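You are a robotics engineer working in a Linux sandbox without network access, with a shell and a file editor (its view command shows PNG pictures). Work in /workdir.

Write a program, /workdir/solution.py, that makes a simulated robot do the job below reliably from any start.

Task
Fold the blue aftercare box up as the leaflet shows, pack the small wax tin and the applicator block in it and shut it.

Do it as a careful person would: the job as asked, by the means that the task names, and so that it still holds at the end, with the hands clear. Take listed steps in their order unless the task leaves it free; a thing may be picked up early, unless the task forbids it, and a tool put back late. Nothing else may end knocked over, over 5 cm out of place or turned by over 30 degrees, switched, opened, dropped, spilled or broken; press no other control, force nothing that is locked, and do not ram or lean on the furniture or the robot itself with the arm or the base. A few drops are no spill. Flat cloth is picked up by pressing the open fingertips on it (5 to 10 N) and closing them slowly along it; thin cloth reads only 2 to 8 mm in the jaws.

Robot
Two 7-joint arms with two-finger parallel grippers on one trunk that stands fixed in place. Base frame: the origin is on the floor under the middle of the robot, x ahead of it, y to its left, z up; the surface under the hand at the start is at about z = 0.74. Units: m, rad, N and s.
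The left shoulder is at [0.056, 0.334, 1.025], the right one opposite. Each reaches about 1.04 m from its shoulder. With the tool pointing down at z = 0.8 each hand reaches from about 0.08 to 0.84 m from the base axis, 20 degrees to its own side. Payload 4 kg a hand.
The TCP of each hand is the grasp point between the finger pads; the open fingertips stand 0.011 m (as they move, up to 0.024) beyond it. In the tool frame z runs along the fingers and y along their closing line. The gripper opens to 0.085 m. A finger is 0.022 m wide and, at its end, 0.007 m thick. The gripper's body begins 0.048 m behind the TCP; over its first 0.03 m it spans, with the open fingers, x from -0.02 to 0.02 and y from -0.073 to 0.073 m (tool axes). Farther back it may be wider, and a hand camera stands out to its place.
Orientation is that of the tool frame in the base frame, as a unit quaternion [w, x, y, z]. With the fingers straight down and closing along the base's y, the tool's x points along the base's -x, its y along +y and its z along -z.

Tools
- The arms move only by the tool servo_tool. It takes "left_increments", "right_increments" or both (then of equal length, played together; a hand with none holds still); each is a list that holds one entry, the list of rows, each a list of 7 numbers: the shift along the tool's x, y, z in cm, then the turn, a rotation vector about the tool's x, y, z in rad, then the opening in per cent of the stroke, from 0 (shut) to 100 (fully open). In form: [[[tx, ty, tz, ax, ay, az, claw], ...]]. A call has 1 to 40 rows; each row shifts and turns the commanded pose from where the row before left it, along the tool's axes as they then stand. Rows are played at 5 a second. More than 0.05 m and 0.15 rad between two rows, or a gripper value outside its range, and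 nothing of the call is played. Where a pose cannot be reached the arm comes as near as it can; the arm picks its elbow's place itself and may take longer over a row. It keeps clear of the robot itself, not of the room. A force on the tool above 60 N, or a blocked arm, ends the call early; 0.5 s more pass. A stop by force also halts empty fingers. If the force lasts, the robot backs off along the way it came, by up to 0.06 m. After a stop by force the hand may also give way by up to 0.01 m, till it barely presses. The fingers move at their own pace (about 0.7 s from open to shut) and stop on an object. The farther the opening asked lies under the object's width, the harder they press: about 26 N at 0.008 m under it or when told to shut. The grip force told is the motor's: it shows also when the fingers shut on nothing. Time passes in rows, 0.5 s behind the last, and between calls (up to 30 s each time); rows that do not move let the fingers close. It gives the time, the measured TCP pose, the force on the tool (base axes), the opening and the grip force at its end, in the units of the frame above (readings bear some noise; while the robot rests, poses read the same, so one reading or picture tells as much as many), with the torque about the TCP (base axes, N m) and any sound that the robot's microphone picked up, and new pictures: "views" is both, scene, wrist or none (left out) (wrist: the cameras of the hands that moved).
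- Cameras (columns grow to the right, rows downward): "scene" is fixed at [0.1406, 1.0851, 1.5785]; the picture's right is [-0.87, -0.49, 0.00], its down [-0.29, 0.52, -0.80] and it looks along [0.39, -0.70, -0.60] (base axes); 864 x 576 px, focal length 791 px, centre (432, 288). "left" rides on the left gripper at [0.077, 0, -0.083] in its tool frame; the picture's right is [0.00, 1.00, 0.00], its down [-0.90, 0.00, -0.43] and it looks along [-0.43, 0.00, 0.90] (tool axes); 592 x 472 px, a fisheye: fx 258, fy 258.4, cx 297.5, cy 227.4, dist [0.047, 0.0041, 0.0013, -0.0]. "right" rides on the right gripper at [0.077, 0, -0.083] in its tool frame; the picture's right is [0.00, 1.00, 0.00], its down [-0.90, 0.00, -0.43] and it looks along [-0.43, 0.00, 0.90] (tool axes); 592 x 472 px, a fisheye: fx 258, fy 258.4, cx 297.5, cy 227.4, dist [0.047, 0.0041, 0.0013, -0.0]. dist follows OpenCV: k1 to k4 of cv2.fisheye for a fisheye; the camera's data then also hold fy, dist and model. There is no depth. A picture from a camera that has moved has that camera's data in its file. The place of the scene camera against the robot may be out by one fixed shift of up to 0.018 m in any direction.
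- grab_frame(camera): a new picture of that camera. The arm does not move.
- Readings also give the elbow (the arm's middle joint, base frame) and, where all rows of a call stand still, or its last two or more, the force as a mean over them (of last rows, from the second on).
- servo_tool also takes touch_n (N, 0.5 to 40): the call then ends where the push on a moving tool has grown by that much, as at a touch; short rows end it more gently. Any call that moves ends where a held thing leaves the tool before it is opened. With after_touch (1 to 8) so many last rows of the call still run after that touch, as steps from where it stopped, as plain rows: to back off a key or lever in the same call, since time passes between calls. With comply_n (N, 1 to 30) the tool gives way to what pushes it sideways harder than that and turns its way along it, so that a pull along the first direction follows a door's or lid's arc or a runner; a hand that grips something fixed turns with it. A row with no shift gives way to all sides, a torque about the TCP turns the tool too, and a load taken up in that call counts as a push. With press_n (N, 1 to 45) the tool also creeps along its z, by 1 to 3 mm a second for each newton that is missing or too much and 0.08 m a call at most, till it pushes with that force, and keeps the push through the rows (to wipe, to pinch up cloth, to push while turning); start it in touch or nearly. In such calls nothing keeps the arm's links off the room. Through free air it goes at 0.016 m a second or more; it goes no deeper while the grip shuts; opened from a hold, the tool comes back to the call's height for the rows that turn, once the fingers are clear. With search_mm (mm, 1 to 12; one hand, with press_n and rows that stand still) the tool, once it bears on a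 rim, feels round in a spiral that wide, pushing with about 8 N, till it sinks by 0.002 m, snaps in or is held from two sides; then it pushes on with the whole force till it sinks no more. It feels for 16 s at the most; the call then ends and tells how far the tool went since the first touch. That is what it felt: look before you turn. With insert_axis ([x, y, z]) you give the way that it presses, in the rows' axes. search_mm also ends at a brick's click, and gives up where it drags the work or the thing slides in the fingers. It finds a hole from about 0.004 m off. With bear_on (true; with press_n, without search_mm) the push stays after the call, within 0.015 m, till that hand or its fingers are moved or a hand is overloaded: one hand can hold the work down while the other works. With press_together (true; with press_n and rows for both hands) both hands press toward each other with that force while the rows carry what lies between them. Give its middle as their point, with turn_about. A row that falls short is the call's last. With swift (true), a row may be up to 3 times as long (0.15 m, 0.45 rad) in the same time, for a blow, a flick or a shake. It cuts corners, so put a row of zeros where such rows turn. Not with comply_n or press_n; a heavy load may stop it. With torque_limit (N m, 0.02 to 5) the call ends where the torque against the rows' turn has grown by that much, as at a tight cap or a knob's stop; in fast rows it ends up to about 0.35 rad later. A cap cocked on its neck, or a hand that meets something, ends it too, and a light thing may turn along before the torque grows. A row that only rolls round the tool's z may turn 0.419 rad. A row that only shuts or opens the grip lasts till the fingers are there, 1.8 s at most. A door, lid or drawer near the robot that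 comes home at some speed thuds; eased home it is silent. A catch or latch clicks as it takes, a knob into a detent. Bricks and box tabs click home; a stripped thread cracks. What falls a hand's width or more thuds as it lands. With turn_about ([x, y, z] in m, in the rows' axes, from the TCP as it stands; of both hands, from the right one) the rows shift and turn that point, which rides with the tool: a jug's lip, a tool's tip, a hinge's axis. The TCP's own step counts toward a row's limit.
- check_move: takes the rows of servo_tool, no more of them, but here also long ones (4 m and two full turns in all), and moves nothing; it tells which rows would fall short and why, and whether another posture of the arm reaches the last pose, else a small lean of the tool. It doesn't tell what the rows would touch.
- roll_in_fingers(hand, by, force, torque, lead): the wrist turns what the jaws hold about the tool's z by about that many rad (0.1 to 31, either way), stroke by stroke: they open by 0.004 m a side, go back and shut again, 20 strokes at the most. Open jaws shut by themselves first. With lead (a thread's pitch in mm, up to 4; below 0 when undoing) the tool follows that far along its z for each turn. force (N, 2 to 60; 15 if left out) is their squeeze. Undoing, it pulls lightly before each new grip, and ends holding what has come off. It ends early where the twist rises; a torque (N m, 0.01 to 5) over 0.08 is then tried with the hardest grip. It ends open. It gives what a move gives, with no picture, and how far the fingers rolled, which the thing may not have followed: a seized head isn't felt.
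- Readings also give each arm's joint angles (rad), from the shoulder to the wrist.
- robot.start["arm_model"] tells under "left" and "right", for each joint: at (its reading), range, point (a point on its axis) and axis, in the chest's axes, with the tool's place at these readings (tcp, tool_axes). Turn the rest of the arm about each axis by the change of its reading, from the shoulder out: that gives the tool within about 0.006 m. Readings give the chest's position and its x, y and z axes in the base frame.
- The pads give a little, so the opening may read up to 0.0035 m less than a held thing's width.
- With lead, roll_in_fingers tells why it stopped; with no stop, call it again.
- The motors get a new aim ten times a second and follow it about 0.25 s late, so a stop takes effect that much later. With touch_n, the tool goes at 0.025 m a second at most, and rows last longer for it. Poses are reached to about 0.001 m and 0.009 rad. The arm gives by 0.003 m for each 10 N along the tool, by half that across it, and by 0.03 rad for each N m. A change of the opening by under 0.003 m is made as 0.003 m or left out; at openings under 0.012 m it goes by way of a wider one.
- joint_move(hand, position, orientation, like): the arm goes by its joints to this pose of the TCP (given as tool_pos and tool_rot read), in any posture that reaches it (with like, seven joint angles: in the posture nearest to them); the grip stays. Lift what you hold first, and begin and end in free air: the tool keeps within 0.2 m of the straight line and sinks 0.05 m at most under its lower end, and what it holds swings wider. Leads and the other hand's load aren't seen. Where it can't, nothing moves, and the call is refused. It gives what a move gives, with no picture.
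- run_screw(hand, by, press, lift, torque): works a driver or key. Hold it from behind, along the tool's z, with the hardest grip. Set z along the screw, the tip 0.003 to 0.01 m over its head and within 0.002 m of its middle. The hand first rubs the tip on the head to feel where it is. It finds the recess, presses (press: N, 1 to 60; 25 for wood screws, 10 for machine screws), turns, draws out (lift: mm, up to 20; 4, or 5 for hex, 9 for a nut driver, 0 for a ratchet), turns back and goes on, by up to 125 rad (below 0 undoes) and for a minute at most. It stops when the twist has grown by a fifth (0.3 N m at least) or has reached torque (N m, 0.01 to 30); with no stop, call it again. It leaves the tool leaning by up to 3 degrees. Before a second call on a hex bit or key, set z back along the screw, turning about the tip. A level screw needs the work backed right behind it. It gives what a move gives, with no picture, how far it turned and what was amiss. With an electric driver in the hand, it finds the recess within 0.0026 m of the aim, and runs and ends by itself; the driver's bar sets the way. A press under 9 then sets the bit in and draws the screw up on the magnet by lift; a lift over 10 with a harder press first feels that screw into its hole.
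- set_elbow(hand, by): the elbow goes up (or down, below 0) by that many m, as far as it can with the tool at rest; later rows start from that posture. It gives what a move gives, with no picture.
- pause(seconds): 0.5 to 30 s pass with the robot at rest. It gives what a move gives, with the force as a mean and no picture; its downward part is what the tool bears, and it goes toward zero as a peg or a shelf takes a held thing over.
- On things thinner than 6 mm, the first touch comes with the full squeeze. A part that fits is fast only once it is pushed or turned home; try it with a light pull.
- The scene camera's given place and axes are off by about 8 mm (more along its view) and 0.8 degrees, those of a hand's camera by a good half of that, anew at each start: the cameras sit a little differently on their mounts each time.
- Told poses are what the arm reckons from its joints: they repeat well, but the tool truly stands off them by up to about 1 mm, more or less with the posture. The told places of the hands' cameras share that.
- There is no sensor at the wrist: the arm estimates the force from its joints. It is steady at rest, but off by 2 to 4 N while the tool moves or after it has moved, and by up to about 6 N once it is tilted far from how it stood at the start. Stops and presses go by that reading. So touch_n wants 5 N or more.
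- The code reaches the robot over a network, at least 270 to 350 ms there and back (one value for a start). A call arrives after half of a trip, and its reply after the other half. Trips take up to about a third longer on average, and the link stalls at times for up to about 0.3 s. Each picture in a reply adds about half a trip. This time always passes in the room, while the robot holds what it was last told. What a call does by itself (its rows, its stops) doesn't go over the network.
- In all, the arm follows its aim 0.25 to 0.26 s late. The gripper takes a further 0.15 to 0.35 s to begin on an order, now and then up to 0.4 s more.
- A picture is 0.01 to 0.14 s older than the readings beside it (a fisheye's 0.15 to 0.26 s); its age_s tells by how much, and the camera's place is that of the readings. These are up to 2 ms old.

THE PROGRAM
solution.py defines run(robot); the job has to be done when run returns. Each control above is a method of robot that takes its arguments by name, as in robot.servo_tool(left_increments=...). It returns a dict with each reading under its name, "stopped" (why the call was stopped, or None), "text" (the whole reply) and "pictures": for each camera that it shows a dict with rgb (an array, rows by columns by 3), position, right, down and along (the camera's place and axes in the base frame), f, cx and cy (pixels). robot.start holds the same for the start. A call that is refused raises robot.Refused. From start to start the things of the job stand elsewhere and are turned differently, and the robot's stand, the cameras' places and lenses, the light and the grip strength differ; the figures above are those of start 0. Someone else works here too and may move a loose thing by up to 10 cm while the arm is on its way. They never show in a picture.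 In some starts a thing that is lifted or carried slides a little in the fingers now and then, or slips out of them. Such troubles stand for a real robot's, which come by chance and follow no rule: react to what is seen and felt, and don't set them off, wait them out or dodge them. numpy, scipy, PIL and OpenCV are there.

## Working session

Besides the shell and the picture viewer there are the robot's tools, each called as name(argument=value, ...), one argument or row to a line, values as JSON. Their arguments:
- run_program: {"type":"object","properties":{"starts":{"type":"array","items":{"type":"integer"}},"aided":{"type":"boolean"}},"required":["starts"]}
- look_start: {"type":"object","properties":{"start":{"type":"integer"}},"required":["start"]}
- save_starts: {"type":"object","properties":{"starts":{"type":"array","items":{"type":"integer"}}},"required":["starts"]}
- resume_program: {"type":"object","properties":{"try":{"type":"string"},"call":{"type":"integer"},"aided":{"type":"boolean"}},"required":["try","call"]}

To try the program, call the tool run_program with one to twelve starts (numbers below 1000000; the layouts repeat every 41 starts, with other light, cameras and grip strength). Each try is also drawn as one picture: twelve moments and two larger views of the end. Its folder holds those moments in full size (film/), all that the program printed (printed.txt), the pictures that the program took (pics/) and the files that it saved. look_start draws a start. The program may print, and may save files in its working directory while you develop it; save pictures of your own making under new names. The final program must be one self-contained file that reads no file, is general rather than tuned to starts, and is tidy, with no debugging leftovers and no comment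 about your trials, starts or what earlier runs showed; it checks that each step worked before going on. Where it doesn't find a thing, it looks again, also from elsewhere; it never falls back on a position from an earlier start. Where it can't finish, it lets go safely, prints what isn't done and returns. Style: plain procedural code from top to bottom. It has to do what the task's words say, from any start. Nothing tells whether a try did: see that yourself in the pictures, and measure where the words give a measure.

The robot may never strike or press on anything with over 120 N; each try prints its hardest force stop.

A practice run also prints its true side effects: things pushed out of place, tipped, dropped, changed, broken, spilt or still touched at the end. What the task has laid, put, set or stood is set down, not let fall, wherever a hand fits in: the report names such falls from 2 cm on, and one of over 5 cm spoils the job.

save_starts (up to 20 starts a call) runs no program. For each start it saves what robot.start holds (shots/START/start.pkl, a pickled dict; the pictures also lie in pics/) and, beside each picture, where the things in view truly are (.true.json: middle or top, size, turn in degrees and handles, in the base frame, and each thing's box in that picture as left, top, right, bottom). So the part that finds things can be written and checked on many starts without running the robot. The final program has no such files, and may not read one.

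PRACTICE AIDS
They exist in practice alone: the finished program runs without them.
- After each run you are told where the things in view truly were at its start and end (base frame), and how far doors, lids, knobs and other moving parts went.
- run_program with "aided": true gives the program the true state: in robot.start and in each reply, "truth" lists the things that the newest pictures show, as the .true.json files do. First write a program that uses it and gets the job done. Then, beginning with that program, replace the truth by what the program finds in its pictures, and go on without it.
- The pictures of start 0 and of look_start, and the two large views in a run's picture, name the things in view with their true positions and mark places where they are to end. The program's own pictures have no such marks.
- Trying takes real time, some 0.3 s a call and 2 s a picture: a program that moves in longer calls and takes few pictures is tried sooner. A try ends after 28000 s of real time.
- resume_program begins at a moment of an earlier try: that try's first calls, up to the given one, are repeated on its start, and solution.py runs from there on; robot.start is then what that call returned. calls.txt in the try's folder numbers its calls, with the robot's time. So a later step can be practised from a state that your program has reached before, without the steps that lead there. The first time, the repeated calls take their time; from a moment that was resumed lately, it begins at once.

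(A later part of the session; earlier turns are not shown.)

run_program(
  starts=[2090,3117,4350,5541,6812,7093,8224,9475,10616,11887,12938,14159],
)

```text
start 2090: the program ran to its end; ended at 798 s after 212 calls; force stops 0; side effects: none; picture: runs/110_start2090/film.png
truly, at the start (base frame, m): blue aftercare box middle [0.622, 0.173, 0.741], turned 22.0 degrees; small wax tin middle [0.457, -0.061, 0.749], turned -126.0 degrees; blue aftercare box inside top [0.621, 0.174, 0.743], turned 22.0 degrees; applicator block middle [0.565, -0.098, 0.749], turned -113.0 degrees; blue aftercare box left back ear middle [0.488, 0.234, 0.741], turned to 0.0 degrees (shut 90.0, open 0.0); blue aftercare box left lid wing middle [0.459, 0.337, 0.741], turned to 0.0 degrees (shut 90.0, open 0.0); blue aftercare box back wall middle [0.582, 0.272, 0.741], turned to -0.0 degrees (shut 90.0, open 0.0); blue aftercare box left side middle [0.527, 0.135, 0.741], turned to -0.0 degrees (shut 90.0, open 0.0); blue aftercare box lid middle [0.545, 0.367, 0.741], turned to 0.0 degrees (shut 90.0, open 0.0); blue aftercare box left front ear middle [0.566, 0.035, 0.741], turned to -0.0 degrees (shut 90.0, open 0.0); blue aftercare box right back ear middle [0.678, 0.309, 0.741], turned to 0.0 degrees (shut 90.0, open 0.0); blue aftercare box lid flap middle [0.509, 0.458, 0.741], turned to 0.0 degrees (shut 90.0, open 0.0); blue aftercare box right lid wing middle [0.629, 0.404, 0.741], turned to 0.0 degrees (shut 90.0, open 0.0); blue aftercare box inner wall middle [0.682, 0.019, 0.741], turned to 0.0 degrees (shut 90.0, open 0.0); blue aftercare box right side middle [0.717, 0.21, 0.741], turned to -0.0 degrees (shut 90.0, open 0.0); blue aftercare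 box front wall middle [0.661, 0.073, 0.741], turned to -0.0 degrees (shut 90.0, open 0.0)
truly, at the end (base frame, m): blue aftercare box inside top [0.531, 0.179, 0.743], turned -1.0 degrees; blue aftercare box wall top middle [0.529, 0.098, 0.793], turned to 87.8 degrees (shut 90.0, open 0.0); blue aftercare box lid flap middle [0.529, 0.107, 0.77], turned to 86.8 degrees (shut 90.0, open 0.0); blue aftercare box front wall middle [0.529, 0.095, 0.767], turned to 89.4 degrees (shut 90.0, open 0.0); blue aftercare box inner wall middle [0.529, 0.102, 0.768], turned to 91.3 degrees (shut 90.0, open 0.0); blue aftercare box lid middle [0.531, 0.184, 0.792], turned to 92.9 degrees (shut 90.0, open 0.0); blue aftercare box left lid wing middle [0.462, 0.183, 0.772], turned to 98.7 degrees (shut 90.0, open 0.0); blue aftercare box right lid wing middle [0.6, 0.179, 0.772], turned to 97.3 degrees (shut 90.0, open 0.0); blue aftercare box right side middle [0.607, 0.175, 0.767], turned to 89.3 degrees (shut 90.0, open 0.0); blue aftercare box left side middle [0.454, 0.179, 0.767], turned to 89.3 degrees (shut 90.0, open 0.0); blue aftercare box back wall middle [0.532, 0.26, 0.767], turned to 87.6 degrees (shut 90.0, open 0.0); leaflet middle [0.88, 0.317, 0.873], turned -78.0 degrees
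truly, parts that move: blue aftercare box left back ear turns from 90 (shut) to 0 (open) degrees: 0 at the start, -31.5 to 157.9 on the way, 89.5 at the end; blue aftercare box left lid wing turns from 90 (shut) to 0 (open) degrees: 0 at the start, 0 to 166.5 on the way, 98.7 at the end; blue aftercare box back wall turns from 90 (shut) to 0 (open) degrees: -0 at the start, -0.3 to 90.6 on the way, 87.6 at the end; blue aftercare box left side turns from 90 (shut) to 0 (open) degrees: -0 at the start, -0 to 147.8 on the way, 89.3 at the end; blue aftercare box lid turns from 90 (shut) to 0 (open) degrees: 0 at the start, 0 to 92.9 on the way, 92.9 at the end; blue aftercare box left front ear turns from 90 (shut) to 0 (open) degrees: -0 at the start, -31.6 to 159.1 on the way, 89.6 at the end; blue aftercare box right back ear turns from 90 (shut) to 0 (open) degrees: 0 at the start, -26.8 to 157.8 on the way, 89.5 at the end; blue aftercare box lid flap turns from 90 (shut) to 0 (open) degrees: 0 at the start, -1.3 to 100.8 on the way, 86.8 at the end
Trying to pack the block: the block is no longer where it was
The box is folded, packed and shut.

start 3117: the program ran to its end; ended at 811 s after 212 calls; force stops 0; side effects: none; picture: runs/110_start3117/film.png
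truly, at the start (base frame, m): blue aftercare box middle [0.556, 0.273, 0.741], turned -19.0 degrees; small wax tin middle [0.769, -0.037, 0.749], turned -120.0 degrees; blue aftercare box inside top [0.556, 0.275, 0.743], turned -19.0 degrees; applicator block middle [0.619, -0.041, 0.749], turned -14.0 degrees; blue aftercare box left back ear middle [0.493, 0.407, 0.741], turned to 0.0 degrees (shut 90.0, open 0.0); blue aftercare box back wall middle [0.59, 0.375, 0.741], turned to -0.0 degrees (shut 90.0, open 0.0); blue aftercare box left side middle [0.459, 0.306, 0.741], turned to -0.0 degrees (shut 90.0, open 0.0); blue aftercare box left lid wing middle [0.537, 0.504, 0.741], turned to 0.0 degrees (shut 90.0, open 0.0); blue aftercare box lid middle [0.622, 0.472, 0.741], turned to 0.0 degrees (shut 90.0, open 0.0); blue aftercare box right back ear middle [0.686, 0.342, 0.741], turned to 0.0 degrees (shut 90.0, open 0.0); blue aftercare box right side middle [0.652, 0.241, 0.741], turned to -0.0 degrees (shut 90.0, open 0.0); blue aftercare box left front ear middle [0.425, 0.204, 0.741], turned to -0.0 degrees (shut 90.0, open 0.0); blue aftercare box front wall middle [0.521, 0.172, 0.741], turned to -0.0 degrees (shut 90.0, open 0.0); blue aftercare box right lid wing middle [0.71, 0.445, 0.741], turned to 0.0 degrees (shut 90.0, open 0.0); blue aftercare box wall top middle [0.512, 0.144, 0.741], turned to -0.0 degrees (shut 90.0, open 0.0); blue aftercare box right front ear middle [0.618, 0.139, 0.741], turned to -0.0 degrees (shut 90.0, open 0.0)
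truly, at the end (base frame, m): blue aftercare box inside top [0.478, 0.003, 0.743], turned 3.0 degrees; blue aftercare box wall top middle [0.482, -0.077, 0.793], turned to 87.6 degrees (shut 90.0, open 0.0); blue aftercare box lid flap middle [0.482, -0.069, 0.77], turned to 86.7 degrees (shut 90.0, open 0.0); blue aftercare box front wall middle [0.482, -0.08, 0.767], turned to 89.4 degrees (shut 90.0, open 0.0); blue aftercare box inner wall middle [0.482, -0.073, 0.768], turned to 91.6 degrees (shut 90.0, open 0.0); blue aftercare box lid middle [0.478, 0.009, 0.792], turned to 93.0 degrees (shut 90.0, open 0.0); blue aftercare box right lid wing middle [0.548, 0.009, 0.772], turned to 95.9 degrees (shut 90.0, open 0.0); blue aftercare box left lid wing middle [0.409, 0.002, 0.772], turned to 97.6 degrees (shut 90.0, open 0.0); blue aftercare box right side middle [0.555, 0.005, 0.767], turned to 89.4 degrees (shut 90.0, open 0.0); blue aftercare box left side middle [0.402, -0.002, 0.767], turned to 89.4 degrees (shut 90.0, open 0.0); blue aftercare box back wall middle [0.475, 0.084, 0.767], turned to 87.6 degrees (shut 90.0, open 0.0)
truly, parts that move: blue aftercare box left back ear turns from 90 (shut) to 0 (open) degrees: 0 at the start, -27.9 to 157.6 on the way, 89.5 at the end; blue aftercare box back wall turns from 90 (shut) to 0 (open) degrees: -0 at the start, -0.5 to 90.6 on the way, 87.6 at the end; blue aftercare box left side turns from 90 (shut) to 0 (open) degrees: -0 at the start, -0 to 146.8 on the way, 89.4 at the end; blue aftercare box left lid wing turns from 90 (shut) to 0 (open) degrees: 0 at the start, -0.1 to 164.9 on the way, 97.6 at the end; blue aftercare box lid turns from 90 (shut) to 0 (open) degrees: 0 at the start, 0 to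 93 on the way, 93 at the end; blue aftercare box right back ear turns from 90 (shut) to 0 (open) degrees: 0 at the start, -26.2 to 156.5 on the way, 89.5 at the end; blue aftercare box right side turns from 90 (shut) to 0 (open) degrees: -0 at the start, -0 to 145.8 on the way, 89.4 at the end; blue aftercare box left front ear turns from 90 (shut) to 0 (open) degrees: -0 at the start, -27.9 to 158.2 on the way, 89.6 at the end
The box is folded, packed and shut.

start 4350: the program ran to its end; ended at 740 s after 194 calls; force stops 0; side effects: none; picture: runs/110_start4350/film.png
truly, at the start (base frame, m): blue aftercare box middle [0.565, 0.14, 0.741], turned -10.0 degrees; small wax tin middle [0.639, -0.151, 0.749], turned 129.0 degrees; blue aftercare box inside top [0.565, 0.141, 0.743], turned -10.0 degrees; applicator block middle [0.783, -0.087, 0.749], turned 9.0 degrees; blue aftercare box left back ear middle [0.484, 0.263, 0.741], turned to 0.0 degrees (shut 90.0, open 0.0); blue aftercare box left side middle [0.464, 0.158, 0.741], turned to -0.0 degrees (shut 90.0, open 0.0); blue aftercare box back wall middle [0.584, 0.245, 0.741], turned to -0.0 degrees (shut 90.0, open 0.0); blue aftercare box left lid wing middle [0.513, 0.365, 0.741], turned to 0.0 degrees (shut 90.0, open 0.0); blue aftercare box lid middle [0.603, 0.346, 0.741], turned to 0.0 degrees (shut 90.0, open 0.0); blue aftercare box left front ear middle [0.445, 0.052, 0.741], turned to -0.0 degrees (shut 90.0, open 0.0); blue aftercare box right back ear middle [0.685, 0.226, 0.741], turned to 0.0 degrees (shut 90.0, open 0.0); blue aftercare box front wall middle [0.546, 0.034, 0.741], turned to -0.0 degrees (shut 90.0, open 0.0); blue aftercare box right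 side middle [0.665, 0.121, 0.741], turned to -0.0 degrees (shut 90.0, open 0.0); blue aftercare box inner wall middle [0.535, -0.022, 0.741], turned to 0.0 degrees (shut 90.0, open 0.0); blue aftercare box wall top middle [0.54, 0.006, 0.741], turned to -0.0 degrees (shut 90.0, open 0.0); blue aftercare box right lid wing middle [0.693, 0.332, 0.741], turned to 0.0 degrees (shut 90.0, open 0.0)
truly, at the end (base frame, m): blue aftercare box middle [0.537, 0.11, 0.741], turned -1.0 degrees; blue aftercare box inside top [0.537, 0.112, 0.743], turned -1.0 degrees; blue aftercare box wall top middle [0.536, 0.032, 0.793], turned to 87.9 degrees (shut 90.0, open 0.0); blue aftercare box lid flap middle [0.536, 0.04, 0.77], turned to 86.9 degrees (shut 90.0, open 0.0); blue aftercare box front wall middle [0.536, 0.028, 0.767], turned to 89.4 degrees (shut 90.0, open 0.0); blue aftercare box inner wall middle [0.536, 0.035, 0.768], turned to 91.3 degrees (shut 90.0, open 0.0); blue aftercare box lid middle [0.537, 0.117, 0.792], turned to 92.8 degrees (shut 90.0, open 0.0); blue aftercare box left lid wing middle [0.468, 0.115, 0.772], turned to 97.7 degrees (shut 90.0, open 0.0); blue aftercare box right lid wing middle [0.606, 0.113, 0.772], turned to 97.7 degrees (shut 90.0, open 0.0); blue aftercare box left side middle [0.46, 0.111, 0.767], turned to 89.3 degrees (shut 90.0, open 0.0); blue aftercare box right side middle [0.614, 0.109, 0.767], turned to 89.3 degrees (shut 90.0, open 0.0); blue aftercare box back wall middle [0.538, 0.193, 0.767], turned to 87.6 degrees (shut 90.0, open 0.0); leaflet middle [0.92, 0.208, 0.873], turned -89.0 degrees
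truly, parts that move: blue aftercare box left back ear turns from 90 (shut) to 0 (open) degrees: 0 at the start, -32.1 to 157.7 on the way, 89.4 at the end; blue aftercare box left side turns from 90 (shut) to 0 (open) degrees: -0 at the start, -0 to 147.9 on the way, 89.3 at the end; blue aftercare box back wall turns from 90 (shut) to 0 (open) degrees: -0 at the start, -0.4 to 90.6 on the way, 87.6 at the end; blue aftercare box left lid wing turns from 90 (shut) to 0 (open) degrees: 0 at the start, 0 to 164.8 on the way, 97.7 at the end; blue aftercare box lid turns from 90 (shut) to 0 (open) degrees: 0 at the start, 0 to 92.8 on the way, 92.8 at the end; blue aftercare box left front ear turns from 90 (shut) to 0 (open) degrees: -0 at the start, -32.2 to 160.3 on the way, 89.6 at the end; blue aftercare box right back ear turns from 90 (shut) to 0 (open) degrees: 0 at the start, -25.4 to 157 on the way, 89.4 at the end; blue aftercare box front wall turns from 90 (shut) to 0 (open) degrees: -0 at the start, -0 to 90.9 on the way, 89.4 at the end
The box is folded, packed and shut.

start 5541: the program ran to its end; ended at 733 s after 186 calls; force stops 0; side effects: none; picture: runs/110_start5541/film.png
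truly, at the start (base frame, m): blue aftercare box middle [0.58, 0.178, 0.741], turned -14.0 degrees; small wax tin middle [0.478, -0.188, 0.749], turned -113.0 degrees; blue aftercare box inside top [0.581, 0.18, 0.743], turned -14.0 degrees; applicator block middle [0.688, -0.17, 0.749], turned -158.0 degrees; blue aftercare box left side middle [0.481, 0.204, 0.741], turned to -0.0 degrees (shut 90.0, open 0.0); blue aftercare box inner wall middle [0.539, 0.019, 0.741], turned to 0.0 degrees (shut 90.0, open 0.0); blue aftercare box left back ear middle [0.508, 0.307, 0.741], turned to 0.0 degrees (shut 90.0, open 0.0); blue aftercare box left front ear middle [0.455, 0.1, 0.741], turned to -0.0 degrees (shut 90.0, open 0.0); blue aftercare box wall top middle [0.547, 0.047, 0.741], turned to -0.0 degrees (shut 90.0, open 0.0); blue aftercare box back wall middle [0.607, 0.282, 0.741], turned to -0.0 degrees (shut 90.0, open 0.0); blue aftercare box front wall middle [0.554, 0.075, 0.741], turned to -0.0 degrees (shut 90.0, open 0.0); blue aftercare box right side middle [0.679, 0.153, 0.741], turned to -0.0 degrees (shut 90.0, open 0.0); blue aftercare box right front ear middle [0.652, 0.049, 0.741], turned to -0.0 degrees (shut 90.0, open 0.0); blue aftercare box left lid wing middle [0.544, 0.407, 0.741], turned to 0.0 degrees (shut 90.0, open 0.0); blue aftercare box right back ear middle [0.705, 0.257, 0.741], turned to 0.0 degrees (shut 90.0, open 0.0); blue aftercare box lid middle [0.632, 0.381, 0.741], turned to 0.0 degrees (shut 90.0, open 0.0)
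truly, at the end (base frame, m): blue aftercare box inside top [0.518, 0.156, 0.743], turned -10.0 degrees; blue aftercare box wall top middle [0.504, 0.077, 0.793], turned to 88.2 degrees (shut 90.0, open 0.0); blue aftercare box front wall middle [0.503, 0.074, 0.767], turned to 89.4 degrees (shut 90.0, open 0.0); blue aftercare box lid flap middle [0.505, 0.085, 0.77], turned to 86.7 degrees (shut 90.0, open 0.0); blue aftercare box inner wall middle [0.505, 0.081, 0.768], turned to 91.0 degrees (shut 90.0, open 0.0); blue aftercare box lid middle [0.519, 0.161, 0.792], turned to 93.1 degrees (shut 90.0, open 0.0); blue aftercare box left lid wing middle [0.45, 0.171, 0.772], turned to 96.5 degrees (shut 90.0, open 0.0); blue aftercare box right side middle [0.594, 0.14, 0.767], turned to 89.4 degrees (shut 90.0, open 0.0); blue aftercare box left side middle [0.443, 0.168, 0.767], turned to 89.4 degrees (shut 90.0, open 0.0); blue aftercare box back wall middle [0.533, 0.235, 0.767], turned to 87.6 degrees (shut 90.0, open 0.0); leaflet middle [0.868, 0.18, 0.873], turned -96.0 degrees
truly, parts that move: blue aftercare box left side turns from 90 (shut) to 0 (open) degrees: -0 at the start, -0 to 147.4 on the way, 89.4 at the end; blue aftercare box inner wall turns from 90 (shut) to 0 (open) degrees: 0 at the start, -7 to 121.6 on the way, 91 at the end; blue aftercare box left back ear turns from 90 (shut) to 0 (open) degrees: 0 at the start, -30 to 158.1 on the way, 89.5 at the end; blue aftercare box left front ear turns from 90 (shut) to 0 (open) degrees: -0 at the start, -30 to 158.9 on the way, 89.6 at the end; blue aftercare box wall top turns from 90 (shut) to 0 (open) degrees: -0 at the start, -2.6 to 89.8 on the way, 88.2 at the end; blue aftercare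 box back wall turns from 90 (shut) to 0 (open) degrees: -0 at the start, -0.8 to 90.6 on the way, 87.6 at the end; blue aftercare box front wall turns from 90 (shut) to 0 (open) degrees: -0 at the start, -0 to 91.5 on the way, 89.4 at the end; blue aftercare box right side turns from 90 (shut) to 0 (open) degrees: -0 at the start, -0 to 145.7 on the way, 89.4 at the end
The box is folded, packed and shut.

start 6812: the program ran to its end; ended at 772 s after 202 calls; force stops 0; side effects: none; picture: runs/110_start6812/film.png
truly, at the start (base frame, m): blue aftercare box middle [0.58, 0.178, 0.741], turned -14.0 degrees; small wax tin middle [0.478, -0.188, 0.749], turned -113.0 degrees; blue aftercare box inside top [0.581, 0.18, 0.743], turned -14.0 degrees; applicator block middle [0.688, -0.17, 0.749], turned -158.0 degrees; blue aftercare box left side middle [0.481, 0.204, 0.741], turned to -0.0 degrees (shut 90.0, open 0.0); blue aftercare box left back ear middle [0.508, 0.307, 0.741], turned to 0.0 degrees (shut 90.0, open 0.0); blue aftercare box left front ear middle [0.455, 0.1, 0.741], turned to -0.0 degrees (shut 90.0, open 0.0); blue aftercare box back wall middle [0.607, 0.282, 0.741], turned to -0.0 degrees (shut 90.0, open 0.0); blue aftercare box front wall middle [0.554, 0.075, 0.741], turned to -0.0 degrees (shut 90.0, open 0.0); blue aftercare box wall top middle [0.547, 0.047, 0.741], turned to -0.0 degrees (shut 90.0, open 0.0); blue aftercare box right side middle [0.679, 0.153, 0.741], turned to -0.0 degrees (shut 90.0, open 0.0); blue aftercare box inner wall middle [0.539, 0.019, 0.741], turned to 0.0 degrees (shut 90.0, open 0.0); blue aftercare box left lid wing middle [0.544, 0.407, 0.741], turned to 0.0 degrees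 (shut 90.0, open 0.0); blue aftercare box right back ear middle [0.705, 0.257, 0.741], turned to 0.0 degrees (shut 90.0, open 0.0); blue aftercare box lid middle [0.632, 0.381, 0.741], turned to 0.0 degrees (shut 90.0, open 0.0); blue aftercare box right front ear middle [0.652, 0.049, 0.741], turned to -0.0 degrees (shut 90.0, open 0.0)
truly, at the end (base frame, m): blue aftercare box inside top [0.534, 0.146, 0.743], turned -6.0 degrees; blue aftercare box wall top middle [0.526, 0.067, 0.793], turned to 87.8 degrees (shut 90.0, open 0.0); blue aftercare box front wall middle [0.525, 0.063, 0.767], turned to 89.4 degrees (shut 90.0, open 0.0); blue aftercare box lid flap middle [0.527, 0.075, 0.769], turned to 86.5 degrees (shut 90.0, open 0.0); blue aftercare box inner wall middle [0.526, 0.07, 0.768], turned to 91.4 degrees (shut 90.0, open 0.0); blue aftercare box lid middle [0.535, 0.152, 0.791], turned to 93.2 degrees (shut 90.0, open 0.0); blue aftercare box right lid wing middle [0.604, 0.141, 0.772], turned to 97.7 degrees (shut 90.0, open 0.0); blue aftercare box left lid wing middle [0.466, 0.156, 0.772], turned to 98.7 degrees (shut 90.0, open 0.0); blue aftercare box right side middle [0.611, 0.136, 0.767], turned to 89.4 degrees (shut 90.0, open 0.0); blue aftercare box left side middle [0.458, 0.153, 0.767], turned to 89.4 degrees (shut 90.0, open 0.0); blue aftercare box back wall middle [0.543, 0.227, 0.767], turned to 87.6 degrees (shut 90.0, open 0.0); leaflet middle [0.868, 0.18, 0.873], turned -96.0 degrees
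truly, parts that move: blue aftercare box left side turns from 90 (shut) to 0 (open) degrees: -0 at the start, -0 to 146.7 on the way, 89.4 at the end; blue aftercare box left back ear turns from 90 (shut) to 0 (open) degrees: 0 at the start, -27.9 to 157.8 on the way, 89.4 at the end; blue aftercare box left front ear turns from 90 (shut) to 0 (open) degrees: -0 at the start, -27.9 to 159.5 on the way, 89.6 at the end; blue aftercare box back wall turns from 90 (shut) to 0 (open) degrees: -0 at the start, -0.4 to 90.6 on the way, 87.6 at the end; blue aftercare box front wall turns from 90 (shut) to 0 (open) degrees: -0 at the start, -0 to 91.5 on the way, 89.4 at the end; blue aftercare box wall top turns from 90 (shut) to 0 (open) degrees: -0 at the start, -2.7 to 89.4 on the way, 87.8 at the end; blue aftercare box right side turns from 90 (shut) to 0 (open) degrees: -0 at the start, -0 to 145.2 on the way, 89.4 at the end; blue aftercare box inner wall turns from 90 (shut) to 0 (open) degrees: 0 at the start, -6.8 to 123.7 on the way, 91.4 at the end
Trying to pack the tin: stopped in row 11 (right hand): the held thing left the tool; the commanded pose is now the measured one
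The box is folded, packed and shut.

start 7093: the program ran to its end; ended at 798 s after 207 calls; force stops 0; side effects: none; picture: runs/110_start7093/film.png
truly, at the start (base frame, m): blue aftercare box middle [0.656, 0.206, 0.741], turned 15.0 degrees; small wax tin middle [0.472, 0.011, 0.749], turned -15.0 degrees; blue aftercare box inside top [0.655, 0.208, 0.743], turned 15.0 degrees; applicator block middle [0.608, -0.152, 0.749], turned -107.0 degrees; blue aftercare box left back ear middle [0.529, 0.282, 0.741], turned to 0.0 degrees (shut 90.0, open 0.0); blue aftercare box left side middle [0.557, 0.179, 0.741], turned to -0.0 degrees (shut 90.0, open 0.0); blue aftercare box left lid wing middle [0.511, 0.387, 0.741], turned to 0.0 degrees (shut 90.0, open 0.0); blue aftercare box back wall middle [0.627, 0.309, 0.741], turned to -0.0 degrees (shut 90.0, open 0.0); blue aftercare box left front ear middle [0.586, 0.075, 0.741], turned to -0.0 degrees (shut 90.0, open 0.0); blue aftercare box lid middle [0.6, 0.408, 0.741], turned to 0.0 degrees (shut 90.0, open 0.0); blue aftercare box front wall middle [0.684, 0.102, 0.741], turned to -0.0 degrees (shut 90.0, open 0.0); blue aftercare box right back ear middle [0.726, 0.336, 0.741], turned to 0.0 degrees (shut 90.0, open 0.0); blue aftercare box wall top middle [0.692, 0.075, 0.741], turned to -0.0 degrees (shut 90.0, open 0.0); blue aftercare box right side middle [0.754, 0.233, 0.741], turned to -0.0 degrees (shut 90.0, open 0.0); blue aftercare box lid flap middle [0.575, 0.502, 0.741], turned to 0.0 degrees (shut 90.0, open 0.0); blue aftercare box right lid wing middle [0.688, 0.435, 0.741], turned to 0.0 degrees (shut 90.0, open 0.0)
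truly, at the end (base frame, m): blue aftercare box inside top [0.534, 0.103, 0.743], turned -1.0 degrees; blue aftercare box wall top middle [0.533, 0.023, 0.793], turned to 87.5 degrees (shut 90.0, open 0.0); blue aftercare box front wall middle [0.532, 0.02, 0.767], turned to 89.4 degrees (shut 90.0, open 0.0); blue aftercare box inner wall middle [0.533, 0.027, 0.768], turned to 91.7 degrees (shut 90.0, open 0.0); blue aftercare box lid flap middle [0.533, 0.031, 0.766], turned to 85.5 degrees (shut 90.0, open 0.0); blue aftercare box lid middle [0.534, 0.109, 0.79], turned to 94.2 degrees (shut 90.0, open 0.0); blue aftercare box left lid wing middle [0.465, 0.107, 0.77], turned to 99.0 degrees (shut 90.0, open 0.0); blue aftercare box right lid wing middle [0.604, 0.105, 0.77], turned to 94.1 degrees (shut 90.0, open 0.0); blue aftercare box right side middle [0.61, 0.1, 0.767], turned to 89.6 degrees (shut 90.0, open 0.0); blue aftercare box left side middle [0.457, 0.103, 0.767], turned to 89.6 degrees (shut 90.0, open 0.0); blue aftercare box back wall middle [0.535, 0.184, 0.767], turned to 87.7 degrees (shut 90.0, open 0.0); leaflet middle [0.911, 0.223, 0.873], turned -86.0 degrees
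truly, parts that move: blue aftercare box left back ear turns from 90 (shut) to 0 (open) degrees: 0 at the start, -29.5 to 158.5 on the way, 89.6 at the end; blue aftercare box left side turns from 90 (shut) to 0 (open) degrees: -0 at the start, -0 to 147.3 on the way, 89.6 at the end; blue aftercare box left lid wing turns from 90 (shut) to 0 (open) degrees: 0 at the start, 0 to 167.3 on the way, 99 at the end; blue aftercare box back wall turns from 90 (shut) to 0 (open) degrees: -0 at the start, -0.6 to 90.6 on the way, 87.7 at the end; blue aftercare box left front ear turns from 90 (shut) to 0 (open) degrees: -0 at the start, -29.6 to 157.9 on the way, 89.6 at the end; blue aftercare box lid turns from 90 (shut) to 0 (open) degrees: 0 at the start, 0 to 94.2 on the way, 94.2 at the end; blue aftercare box front wall turns from 90 (shut) to 0 (open) degrees: -0 at the start, -0 to 91.2 on the way, 89.4 at the end; blue aftercare box right back ear turns from 90 (shut) to 0 (open) degrees: 0 at the start, -27.9 to 158.6 on the way, 89.6 at the end
The box is folded, packed and shut.

start 8224: the program ran to its end; ended at 791 s after 209 calls; force stops 0; side effects: none; picture: runs/110_start8224/film.png
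truly, at the start (base frame, m): blue aftercare box middle [0.664, 0.17, 0.741], turned 9.0 degrees; small wax tin middle [0.692, -0.213, 0.749], turned 170.0 degrees; blue aftercare box inside top [0.664, 0.172, 0.743], turned 9.0 degrees; applicator block middle [0.769, -0.055, 0.749], turned -136.0 degrees; blue aftercare box left back ear middle [0.546, 0.26, 0.741], turned to 0.0 degrees (shut 90.0, open 0.0); blue aftercare box left side middle [0.563, 0.154, 0.741], turned to -0.0 degrees (shut 90.0, open 0.0); blue aftercare box left lid wing middle [0.54, 0.366, 0.741], turned to 0.0 degrees (shut 90.0, open 0.0); blue aftercare box back wall middle [0.647, 0.276, 0.741], turned to -0.0 degrees (shut 90.0, open 0.0); blue aftercare box lid middle [0.631, 0.377, 0.741], turned to 0.0 degrees (shut 90.0, open 0.0); blue aftercare box left front ear middle [0.58, 0.048, 0.741], turned to -0.0 degrees (shut 90.0, open 0.0); blue aftercare box inner wall middle [0.69, 0.008, 0.741], turned to 0.0 degrees (shut 90.0, open 0.0); blue aftercare box wall top middle [0.685, 0.036, 0.741], turned to -0.0 degrees (shut 90.0, open 0.0); blue aftercare box lid flap middle [0.616, 0.473, 0.741], turned to 0.0 degrees (shut 90.0, open 0.0); blue aftercare box front wall middle [0.681, 0.065, 0.741], turned to -0.0 degrees (shut 90.0, open 0.0); blue aftercare box right back ear middle [0.748, 0.292, 0.741], turned to 0.0 degrees (shut 90.0, open 0.0); blue aftercare box right lid wing middle [0.721, 0.395, 0.741], turned to 0.0 degrees (shut 90.0, open 0.0)
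truly, at the end (base frame, m): blue aftercare box inside top [0.556, 0.138, 0.743], turned 2.0 degrees; blue aftercare box wall top middle [0.559, 0.058, 0.793], turned to 88.1 degrees (shut 90.0, open 0.0); blue aftercare box lid flap middle [0.559, 0.066, 0.77], turned to 86.7 degrees (shut 90.0, open 0.0); blue aftercare box front wall middle [0.559, 0.054, 0.767], turned to 89.4 degrees (shut 90.0, open 0.0); blue aftercare box inner wall middle [0.559, 0.062, 0.768], turned to 91.1 degrees (shut 90.0, open 0.0); blue aftercare box lid middle [0.556, 0.143, 0.792], turned to 93.1 degrees (shut 90.0, open 0.0); blue aftercare box right lid wing middle [0.626, 0.143, 0.772], turned to 95.1 degrees (shut 90.0, open 0.0); blue aftercare box left side middle [0.48, 0.134, 0.767], turned to 89.4 degrees (shut 90.0, open 0.0); blue aftercare box right side middle [0.633, 0.139, 0.767], turned to 89.4 degrees (shut 90.0, open 0.0); blue aftercare box back wall middle [0.553, 0.219, 0.767], turned to 87.6 degrees (shut 90.0, open 0.0)
truly, parts that move: blue aftercare box left back ear turns from 90 (shut) to 0 (open) degrees: 0 at the start, -32.3 to 158.2 on the way, 89.5 at the end; blue aftercare box left side turns from 90 (shut) to 0 (open) degrees: -0 at the start, -0.2 to 147.9 on the way, 89.4 at the end; blue aftercare box left lid wing turns from 90 (shut) to 0 (open) degrees: 0 at the start, 0 to 164.7 on the way, 97.4 at the end; blue aftercare box back wall turns from 90 (shut) to 0 (open) degrees: -0 at the start, -0.8 to 90.6 on the way, 87.6 at the end; blue aftercare box lid turns from 90 (shut) to 0 (open) degrees: 0 at the start, 0 to 93.1 on the way, 93.1 at the end; blue aftercare box left front ear turns from 90 (shut) to 0 (open) degrees: -0 at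 the start, -32.4 to 158.6 on the way, 89.6 at the end; blue aftercare box inner wall turns from 90 (shut) to 0 (open) degrees: 0 at the start, -6.3 to 123 on the way, 91.1 at the end; blue aftercare box wall top turns from 90 (shut) to 0 (open) degrees: -0 at the start, -2.7 to 89.7 on the way, 88.1 at the end
Trying to pack the tin: the tin is no longer where it was
The box is folded, packed and shut.

start 9475: the program ran to its end; ended at 794 s after 207 calls; force stops 0; side effects: none; picture: runs/110_start9475/film.png
truly, at the start (base frame, m): blue aftercare box middle [0.565, 0.14, 0.741], turned -10.0 degrees; small wax tin middle [0.639, -0.151, 0.749], turned 129.0 degrees; blue aftercare box inside top [0.565, 0.141, 0.743], turned -10.0 degrees; applicator block middle [0.783, -0.087, 0.749], turned 9.0 degrees; blue aftercare box left back ear middle [0.484, 0.263, 0.741], turned to 0.0 degrees (shut 90.0, open 0.0); blue aftercare box left side middle [0.464, 0.158, 0.741], turned to -0.0 degrees (shut 90.0, open 0.0); blue aftercare box back wall middle [0.584, 0.245, 0.741], turned to -0.0 degrees (shut 90.0, open 0.0); blue aftercare box left lid wing middle [0.513, 0.365, 0.741], turned to 0.0 degrees (shut 90.0, open 0.0); blue aftercare box lid middle [0.603, 0.345, 0.741], turned to 0.0 degrees (shut 90.0, open 0.0); blue aftercare box left front ear middle [0.445, 0.052, 0.741], turned to -0.0 degrees (shut 90.0, open 0.0); blue aftercare box right back ear middle [0.685, 0.226, 0.741], turned to 0.0 degrees (shut 90.0, open 0.0); blue aftercare box front wall middle [0.546, 0.034, 0.741], turned to -0.0 degrees (shut 90.0, open 0.0); blue aftercare box right side middle [0.665, 0.121, 0.741], turned to -0.0 degrees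 (shut 90.0, open 0.0); blue aftercare box wall top middle [0.54, 0.006, 0.741], turned to -0.0 degrees (shut 90.0, open 0.0); blue aftercare box inner wall middle [0.535, -0.022, 0.741], turned to 0.0 degrees (shut 90.0, open 0.0); blue aftercare box right lid wing middle [0.694, 0.332, 0.741], turned to 0.0 degrees (shut 90.0, open 0.0)
truly, at the end (base frame, m): blue aftercare box inside top [0.538, 0.114, 0.743], turned -2.0 degrees; blue aftercare box wall top middle [0.535, 0.034, 0.793], turned to 88.3 degrees (shut 90.0, open 0.0); blue aftercare box front wall middle [0.535, 0.03, 0.767], turned to 89.4 degrees (shut 90.0, open 0.0); blue aftercare box lid flap middle [0.536, 0.042, 0.77], turned to 86.7 degrees (shut 90.0, open 0.0); blue aftercare box inner wall middle [0.535, 0.037, 0.768], turned to 90.9 degrees (shut 90.0, open 0.0); blue aftercare box lid middle [0.538, 0.119, 0.792], turned to 93.0 degrees (shut 90.0, open 0.0); blue aftercare box right lid wing middle [0.609, 0.114, 0.772], turned to 93.9 degrees (shut 90.0, open 0.0); blue aftercare box left lid wing middle [0.469, 0.119, 0.772], turned to 97.5 degrees (shut 90.0, open 0.0); blue aftercare box right side middle [0.615, 0.109, 0.767], turned to 89.4 degrees (shut 90.0, open 0.0); blue aftercare box left side middle [0.461, 0.115, 0.767], turned to 89.4 degrees (shut 90.0, open 0.0); blue aftercare box back wall middle [0.541, 0.195, 0.767], turned to 87.6 degrees (shut 90.0, open 0.0); leaflet middle [0.92, 0.208, 0.873], turned -89.0 degrees
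truly, parts that move: blue aftercare box left back ear turns from 90 (shut) to 0 (open) degrees: 0 at the start, -28.2 to 157.2 on the way, 89.4 at the end; blue aftercare box left side turns from 90 (shut) to 0 (open) degrees: -0 at the start, -0 to 147 on the way, 89.4 at the end; blue aftercare box back wall turns from 90 (shut) to 0 (open) degrees: -0 at the start, -0.4 to 90.6 on the way, 87.6 at the end; blue aftercare box left lid wing turns from 90 (shut) to 0 (open) degrees: 0 at the start, 0 to 164.8 on the way, 97.5 at the end; blue aftercare box lid turns from 90 (shut) to 0 (open) degrees: 0 at the start, 0 to 93 on the way, 93 at the end; blue aftercare box left front ear turns from 90 (shut) to 0 (open) degrees: -0 at the start, -28.2 to 158.7 on the way, 89.6 at the end; blue aftercare box right back ear turns from 90 (shut) to 0 (open) degrees: 0 at the start, -27.4 to 158.4 on the way, 89.5 at the end; blue aftercare box front wall turns from 90 (shut) to 0 (open) degrees: -0 at the start, -0 to 90.9 on the way, 89.4 at the end
Trying to pack the block: the block is no longer where it was
The box is folded, packed and shut.

start 10616: the program ran to its end; ended at 744 s after 192 calls; force stops 0; side effects: none; picture: runs/110_start10616/film.png
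truly, at the start (base frame, m): blue aftercare box middle [0.509, 0.204, 0.741], turned 168.0 degrees; small wax tin middle [0.624, -0.206, 0.749], turned -96.0 degrees; blue aftercare box inside top [0.508, 0.202, 0.743], turned 168.0 degrees; applicator block middle [0.707, -0.09, 0.749], turned -70.0 degrees; blue aftercare box right front ear middle [0.431, 0.33, 0.741], turned to -0.0 degrees (shut 90.0, open 0.0); blue aftercare box front wall middle [0.531, 0.309, 0.741], turned to -0.0 degrees (shut 90.0, open 0.0); blue aftercare box right side middle [0.409, 0.224, 0.741], turned to -0.0 degrees (shut 90.0, open 0.0); blue aftercare box wall top middle [0.536, 0.337, 0.741], turned to -0.0 degrees (shut 90.0, open 0.0); blue aftercare box inner wall middle [0.542, 0.365, 0.741], turned to 0.0 degrees (shut 90.0, open 0.0); blue aftercare box left front ear middle [0.63, 0.288, 0.741], turned to -0.0 degrees (shut 90.0, open 0.0); blue aftercare box left side middle [0.609, 0.183, 0.741], turned to -0.0 degrees (shut 90.0, open 0.0); blue aftercare box right back ear middle [0.387, 0.12, 0.741], turned to 0.0 degrees (shut 90.0, open 0.0); blue aftercare box back wall middle [0.487, 0.099, 0.741], turned to -0.0 degrees (shut 90.0, open 0.0); blue aftercare box left back ear middle [0.587, 0.079, 0.741], turned to 0.0 degrees (shut 90.0, open 0.0); blue aftercare box right lid wing middle [0.376, 0.014, 0.741], turned to 0.0 degrees (shut 90.0, open 0.0); blue aftercare box lid middle [0.466, -0.001, 0.741], turned to -0.0 degrees (shut 90.0, open 0.0)
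truly, at the end (base frame, m): blue aftercare box inside top [0.49, 0.081, 0.743], turned 175.0 degrees; blue aftercare box wall top middle [0.498, 0.161, 0.793], turned to 87.4 degrees (shut 90.0, open 0.0); blue aftercare box lid flap middle [0.497, 0.152, 0.77], turned to 86.9 degrees (shut 90.0, open 0.0); blue aftercare box front wall middle [0.498, 0.164, 0.767], turned to 89.4 degrees (shut 90.0, open 0.0); blue aftercare box inner wall middle [0.497, 0.157, 0.768], turned to 91.8 degrees (shut 90.0, open 0.0); blue aftercare box lid middle [0.49, 0.075, 0.792], turned to 92.8 degrees (shut 90.0, open 0.0); blue aftercare box right lid wing middle [0.421, 0.085, 0.772], turned to 96.5 degrees (shut 90.0, open 0.0); blue aftercare box left lid wing middle [0.56, 0.072, 0.772], turned to 95.7 degrees (shut 90.0, open 0.0); blue aftercare box right side middle [0.414, 0.089, 0.767], turned to 89.3 degrees (shut 90.0, open 0.0); blue aftercare box left side middle [0.567, 0.075, 0.767], turned to 89.3 degrees (shut 90.0, open 0.0); blue aftercare box back wall middle [0.483, 0.0, 0.767], turned to 87.6 degrees (shut 90.0, open 0.0); leaflet middle [0.859, 0.22, 0.873], turned -72.0 degrees
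truly, parts that move: blue aftercare box right front ear turns from 90 (shut) to 0 (open) degrees: -0 at the start, -26.6 to 157.8 on the way, 89.6 at the end; blue aftercare box front wall turns from 90 (shut) to 0 (open) degrees: -0 at the start, -0 to 91.4 on the way, 89.4 at the end; blue aftercare box right side turns from 90 (shut) to 0 (open) degrees: -0 at the start, -0 to 145.9 on the way, 89.3 at the end; blue aftercare box wall top turns from 90 (shut) to 0 (open) degrees: -0 at the start, -2.7 to 88.9 on the way, 87.4 at the end; blue aftercare box inner wall turns from 90 (shut) to 0 (open) degrees: 0 at the start, -6.6 to 121.8 on the way, 91.8 at the end; blue aftercare box left front ear turns from 90 (shut) to 0 (open) degrees: -0 at the start, -23 to 160.2 on the way, 89.6 at the end; blue aftercare box left side turns from 90 (shut) to 0 (open) degrees: -0 at the start, -0 to 144.6 on the way, 89.3 at the end; blue aftercare box right back ear turns from 90 (shut) to 0 (open) degrees: 0 at the start, -26.6 to 157.5 on the way, 89.5 at the end
The box is folded, packed and shut.

start 11887: the program ran to its end; ended at 749 s after 193 calls; force stops 0; side effects: none; picture: runs/110_start11887/film.png
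truly, at the start (base frame, m): blue aftercare box middle [0.509, 0.204, 0.741], turned 168.0 degrees; small wax tin middle [0.624, -0.206, 0.749], turned -96.0 degrees; blue aftercare box inside top [0.508, 0.202, 0.743], turned 168.0 degrees; applicator block middle [0.707, -0.09, 0.749], turned -70.0 degrees; blue aftercare box front wall middle [0.531, 0.309, 0.741], turned to -0.0 degrees (shut 90.0, open 0.0); blue aftercare box wall top middle [0.536, 0.337, 0.741], turned to -0.0 degrees (shut 90.0, open 0.0); blue aftercare box left side middle [0.609, 0.183, 0.741], turned to -0.0 degrees (shut 90.0, open 0.0); blue aftercare box left front ear middle [0.63, 0.288, 0.741], turned to -0.0 degrees (shut 90.0, open 0.0); blue aftercare box inner wall middle [0.542, 0.365, 0.741], turned to 0.0 degrees (shut 90.0, open 0.0); blue aftercare box right side middle [0.409, 0.224, 0.741], turned to -0.0 degrees (shut 90.0, open 0.0); blue aftercare box right front ear middle [0.431, 0.33, 0.741], turned to -0.0 degrees (shut 90.0, open 0.0); blue aftercare box back wall middle [0.487, 0.099, 0.741], turned to -0.0 degrees (shut 90.0, open 0.0); blue aftercare box left back ear middle [0.587, 0.079, 0.741], turned to 0.0 degrees (shut 90.0, open 0.0); blue aftercare box right back ear middle [0.387, 0.12, 0.741], turned to 0.0 degrees (shut 90.0, open 0.0); blue aftercare box lid flap middle [0.447, -0.097, 0.741], turned to 0.0 degrees (shut 90.0, open 0.0); blue aftercare box lid middle [0.466, -0.001, 0.741], turned to -0.0 degrees (shut 90.0, open 0.0)
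truly, at the end (base frame, m): blue aftercare box inside top [0.49, 0.08, 0.743], turned 176.0 degrees; blue aftercare box wall top middle [0.495, 0.16, 0.793], turned to 86.6 degrees (shut 90.0, open 0.0); blue aftercare box lid flap middle [0.495, 0.151, 0.77], turned to 86.8 degrees (shut 90.0, open 0.0); blue aftercare box front wall middle [0.495, 0.163, 0.767], turned to 89.4 degrees (shut 90.0, open 0.0); blue aftercare box inner wall middle [0.495, 0.156, 0.768], turned to 92.6 degrees (shut 90.0, open 0.0); blue aftercare box lid middle [0.489, 0.074, 0.792], turned to 92.9 degrees (shut 90.0, open 0.0); blue aftercare box right lid wing middle [0.42, 0.082, 0.772], turned to 95.3 degrees (shut 90.0, open 0.0); blue aftercare box left lid wing middle [0.56, 0.073, 0.772], turned to 94.0 degrees (shut 90.0, open 0.0); blue aftercare box right side middle [0.413, 0.086, 0.767], turned to 89.3 degrees (shut 90.0, open 0.0); blue aftercare box left side middle [0.567, 0.076, 0.767], turned to 89.3 degrees (shut 90.0, open 0.0); blue aftercare box back wall middle [0.485, -0.001, 0.767], turned to 87.6 degrees (shut 90.0, open 0.0); leaflet middle [0.859, 0.22, 0.873], turned -72.0 degrees
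truly, parts that move: blue aftercare box front wall turns from 90 (shut) to 0 (open) degrees: -0 at the start, -0 to 91.7 on the way, 89.4 at the end; blue aftercare box wall top turns from 90 (shut) to 0 (open) degrees: -0 at the start, -2.6 to 88.3 on the way, 86.6 at the end; blue aftercare box left side turns from 90 (shut) to 0 (open) degrees: -0 at the start, -0 to 146 on the way, 89.3 at the end; blue aftercare box left front ear turns from 90 (shut) to 0 (open) degrees: -0 at the start, -26.8 to 159 on the way, 89.6 at the end; blue aftercare box inner wall turns from 90 (shut) to 0 (open) degrees: 0 at the start, -7.5 to 121.4 on the way, 92.6 at the end; blue aftercare box right side turns from 90 (shut) to 0 (open) degrees: -0 at the start, -0 to 145.4 on the way, 89.3 at the end; blue aftercare box right front ear turns from 90 (shut) to 0 (open) degrees: -0 at the start, -25.4 to 158.5 on the way, 89.6 at the end; blue aftercare box back wall turns from 90 (shut) to 0 (open) degrees: -0 at the start, -0.8 to 90.5 on the way, 87.6 at the end
The box is folded, packed and shut.

start 12938: the program ran to its end; ended at 748 s after 192 calls; force stops 0; side effects: none; picture: runs/110_start12938/film.png
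truly, at the start (base frame, m): blue aftercare box middle [0.561, 0.136, 0.741], turned -11.0 degrees; small wax tin middle [0.501, -0.137, 0.749], turned -166.0 degrees; blue aftercare box inside top [0.562, 0.137, 0.743], turned -11.0 degrees; applicator block middle [0.749, -0.053, 0.749], turned 140.0 degrees; blue aftercare box inner wall middle [0.53, -0.026, 0.741], turned to 0.0 degrees (shut 90.0, open 0.0); blue aftercare box left back ear middle [0.481, 0.26, 0.741], turned to 0.0 degrees (shut 90.0, open 0.0); blue aftercare box wall top middle [0.535, 0.002, 0.741], turned to -0.0 degrees (shut 90.0, open 0.0); blue aftercare box left side middle [0.461, 0.155, 0.741], turned to -0.0 degrees (shut 90.0, open 0.0); blue aftercare box back wall middle [0.582, 0.241, 0.741], turned to -0.0 degrees (shut 90.0, open 0.0); blue aftercare box left lid wing middle [0.512, 0.362, 0.741], turned to 0.0 degrees (shut 90.0, open 0.0); blue aftercare box front wall middle [0.541, 0.03, 0.741], turned to -0.0 degrees (shut 90.0, open 0.0); blue aftercare box lid middle [0.601, 0.341, 0.741], turned to 0.0 degrees (shut 90.0, open 0.0); blue aftercare box right front ear middle [0.641, 0.011, 0.741], turned to -0.0 degrees (shut 90.0, open 0.0); blue aftercare box left front ear middle [0.441, 0.049, 0.741], turned to -0.0 degrees (shut 90.0, open 0.0); blue aftercare box right back ear middle [0.682, 0.221, 0.741], turned to 0.0 degrees (shut 90.0, open 0.0); blue aftercare box right side middle [0.662, 0.116, 0.741], turned to -0.0 degrees (shut 90.0, open 0.0)
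truly, at the end (base frame, m): blue aftercare box inside top [0.529, 0.111, 0.743], turned 0.0 degrees; blue aftercare box wall top middle [0.53, 0.031, 0.793], turned to 88.0 degrees (shut 90.0, open 0.0); blue aftercare box lid flap middle [0.53, 0.04, 0.77], turned to 86.8 degrees (shut 90.0, open 0.0); blue aftercare box front wall middle [0.53, 0.028, 0.767], turned to 89.4 degrees (shut 90.0, open 0.0); blue aftercare box inner wall middle [0.53, 0.035, 0.768], turned to 91.2 degrees (shut 90.0, open 0.0); blue aftercare box lid middle [0.529, 0.117, 0.792], turned to 93.0 degrees (shut 90.0, open 0.0); blue aftercare box left lid wing middle [0.46, 0.113, 0.772], turned to 97.8 degrees (shut 90.0, open 0.0); blue aftercare box right lid wing middle [0.599, 0.114, 0.772], turned to 95.8 degrees (shut 90.0, open 0.0); blue aftercare box left side middle [0.452, 0.109, 0.767], turned to 89.4 degrees (shut 90.0, open 0.0); blue aftercare box right side middle [0.606, 0.11, 0.767], turned to 89.4 degrees (shut 90.0, open 0.0); blue aftercare box left back ear middle [0.48, 0.188, 0.767], turned to 89.5 degrees (shut 90.0, open 0.0); blue aftercare box back wall middle [0.529, 0.192, 0.767], turned to 87.6 degrees (shut 90.0, open 0.0); leaflet middle [0.85, 0.43, 0.873], turned -86.0 degrees
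truly, parts that move: blue aftercare box inner wall turns from 90 (shut) to 0 (open) degrees: 0 at the start, -6.8 to 121.3 on the way, 91.2 at the end; blue aftercare box left back ear turns from 90 (shut) to 0 (open) degrees: 0 at the start, -30.4 to 159 on the way, 89.5 at the end; blue aftercare box wall top turns from 90 (shut) to 0 (open) degrees: -0 at the start, -2.6 to 89.8 on the way, 88 at the end; blue aftercare box left side turns from 90 (shut) to 0 (open) degrees: -0 at the start, -0 to 147.5 on the way, 89.4 at the end; blue aftercare box back wall turns from 90 (shut) to 0 (open) degrees: -0 at the start, -0.5 to 90.6 on the way, 87.6 at the end; blue aftercare box left lid wing turns from 90 (shut) to 0 (open) degrees: 0 at the start, 0 to 165.3 on the way, 97.8 at the end; blue aftercare box front wall turns from 90 (shut) to 0 (open) degrees: -0 at the start, -0 to 91.4 on the way, 89.4 at the end; blue aftercare box lid turns from 90 (shut) to 0 (open) degrees: 0 at the start, 0 to 93 on the way, 93 at the end
The box is folded, packed and shut.

start 14159: the program ran to its end; ended at 804 s after 213 calls; force stops 0; side effects: none; picture: runs/110_start14159/film.png
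truly, at the start (base frame, m): blue aftercare box middle [0.554, 0.15, 0.741], turned 26.0 degrees; small wax tin middle [0.445, -0.064, 0.749], turned 66.0 degrees; blue aftercare box inside top [0.553, 0.152, 0.743], turned 26.0 degrees; applicator block middle [0.741, -0.135, 0.749], turned 109.0 degrees; blue aftercare box left front ear middle [0.51, 0.009, 0.741], turned to -0.0 degrees (shut 90.0, open 0.0); blue aftercare box left back ear middle [0.415, 0.201, 0.741], turned to 0.0 degrees (shut 90.0, open 0.0); blue aftercare box inner wall middle [0.627, 0.003, 0.741], turned to -0.0 degrees (shut 90.0, open 0.0); blue aftercare box wall top middle [0.614, 0.028, 0.741], turned to -0.0 degrees (shut 90.0, open 0.0); blue aftercare box left side middle [0.462, 0.105, 0.741], turned to -0.0 degrees (shut 90.0, open 0.0); blue aftercare box back wall middle [0.506, 0.246, 0.741], turned to -0.0 degrees (shut 90.0, open 0.0); blue aftercare box left lid wing middle [0.377, 0.3, 0.741], turned to 0.0 degrees (shut 90.0, open 0.0); blue aftercare box front wall middle [0.602, 0.054, 0.741], turned to -0.0 degrees (shut 90.0, open 0.0); blue aftercare box lid middle [0.461, 0.338, 0.741], turned to 0.0 degrees (shut 90.0, open 0.0); blue aftercare box right back ear middle [0.598, 0.291, 0.741], turned to 0.0 degrees (shut 90.0, open 0.0); blue aftercare box right lid wing middle [0.542, 0.381, 0.741], turned to 0.0 degrees (shut 90.0, open 0.0); blue aftercare box right side middle [0.645, 0.196, 0.741], turned to -0.0 degrees (shut 90.0, open 0.0)
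truly, at the end (base frame, m): blue aftercare box inside top [0.51, 0.035, 0.743], turned 0.0 degrees; blue aftercare box wall top middle [0.509, -0.046, 0.793], turned to 88.0 degrees (shut 90.0, open 0.0); blue aftercare box front wall middle [0.509, -0.049, 0.767], turned to 89.4 degrees (shut 90.0, open 0.0); blue aftercare box lid flap middle [0.509, -0.037, 0.77], turned to 86.7 degrees (shut 90.0, open 0.0); blue aftercare box inner wall middle [0.509, -0.042, 0.768], turned to 91.2 degrees (shut 90.0, open 0.0); blue aftercare box lid middle [0.51, 0.04, 0.792], turned to 93.1 degrees (shut 90.0, open 0.0); blue aftercare box left lid wing middle [0.439, 0.037, 0.772], turned to 94.0 degrees (shut 90.0, open 0.0); blue aftercare box left side middle [0.433, 0.033, 0.767], turned to 89.4 degrees (shut 90.0, open 0.0); blue aftercare box right side middle [0.586, 0.033, 0.767], turned to 89.4 degrees (shut 90.0, open 0.0); blue aftercare box back wall middle [0.51, 0.116, 0.767], turned to 87.6 degrees (shut 90.0, open 0.0)
truly, parts that move: blue aftercare box left front ear turns from 90 (shut) to 0 (open) degrees: -0 at the start, -27.9 to 157.4 on the way, 89.6 at the end; blue aftercare box left back ear turns from 90 (shut) to 0 (open) degrees: 0 at the start, -27.9 to 159 on the way, 89.5 at the end; blue aftercare box inner wall turns from 90 (shut) to 0 (open) degrees: -0 at the start, -6.6 to 121.6 on the way, 91.2 at the end; blue aftercare box wall top turns from 90 (shut) to 0 (open) degrees: -0 at the start, -2.7 to 89.7 on the way, 88 at the end; blue aftercare box left side turns from 90 (shut) to 0 (open) degrees: -0 at the start, -0 to 146.9 on the way, 89.4 at the end; blue aftercare box back wall turns from 90 (shut) to 0 (open) degrees: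 -0 at the start, -0.8 to 90.6 on the way, 87.6 at the end; blue aftercare box left lid wing turns from 90 (shut) to 0 (open) degrees: 0 at the start, 0 to 158.7 on the way, 94 at the end; blue aftercare box front wall turns from 90 (shut) to 0 (open) degrees: -0 at the start, -0 to 90.9 on the way, 89.4 at the end
The box is folded, packed and shut.
```

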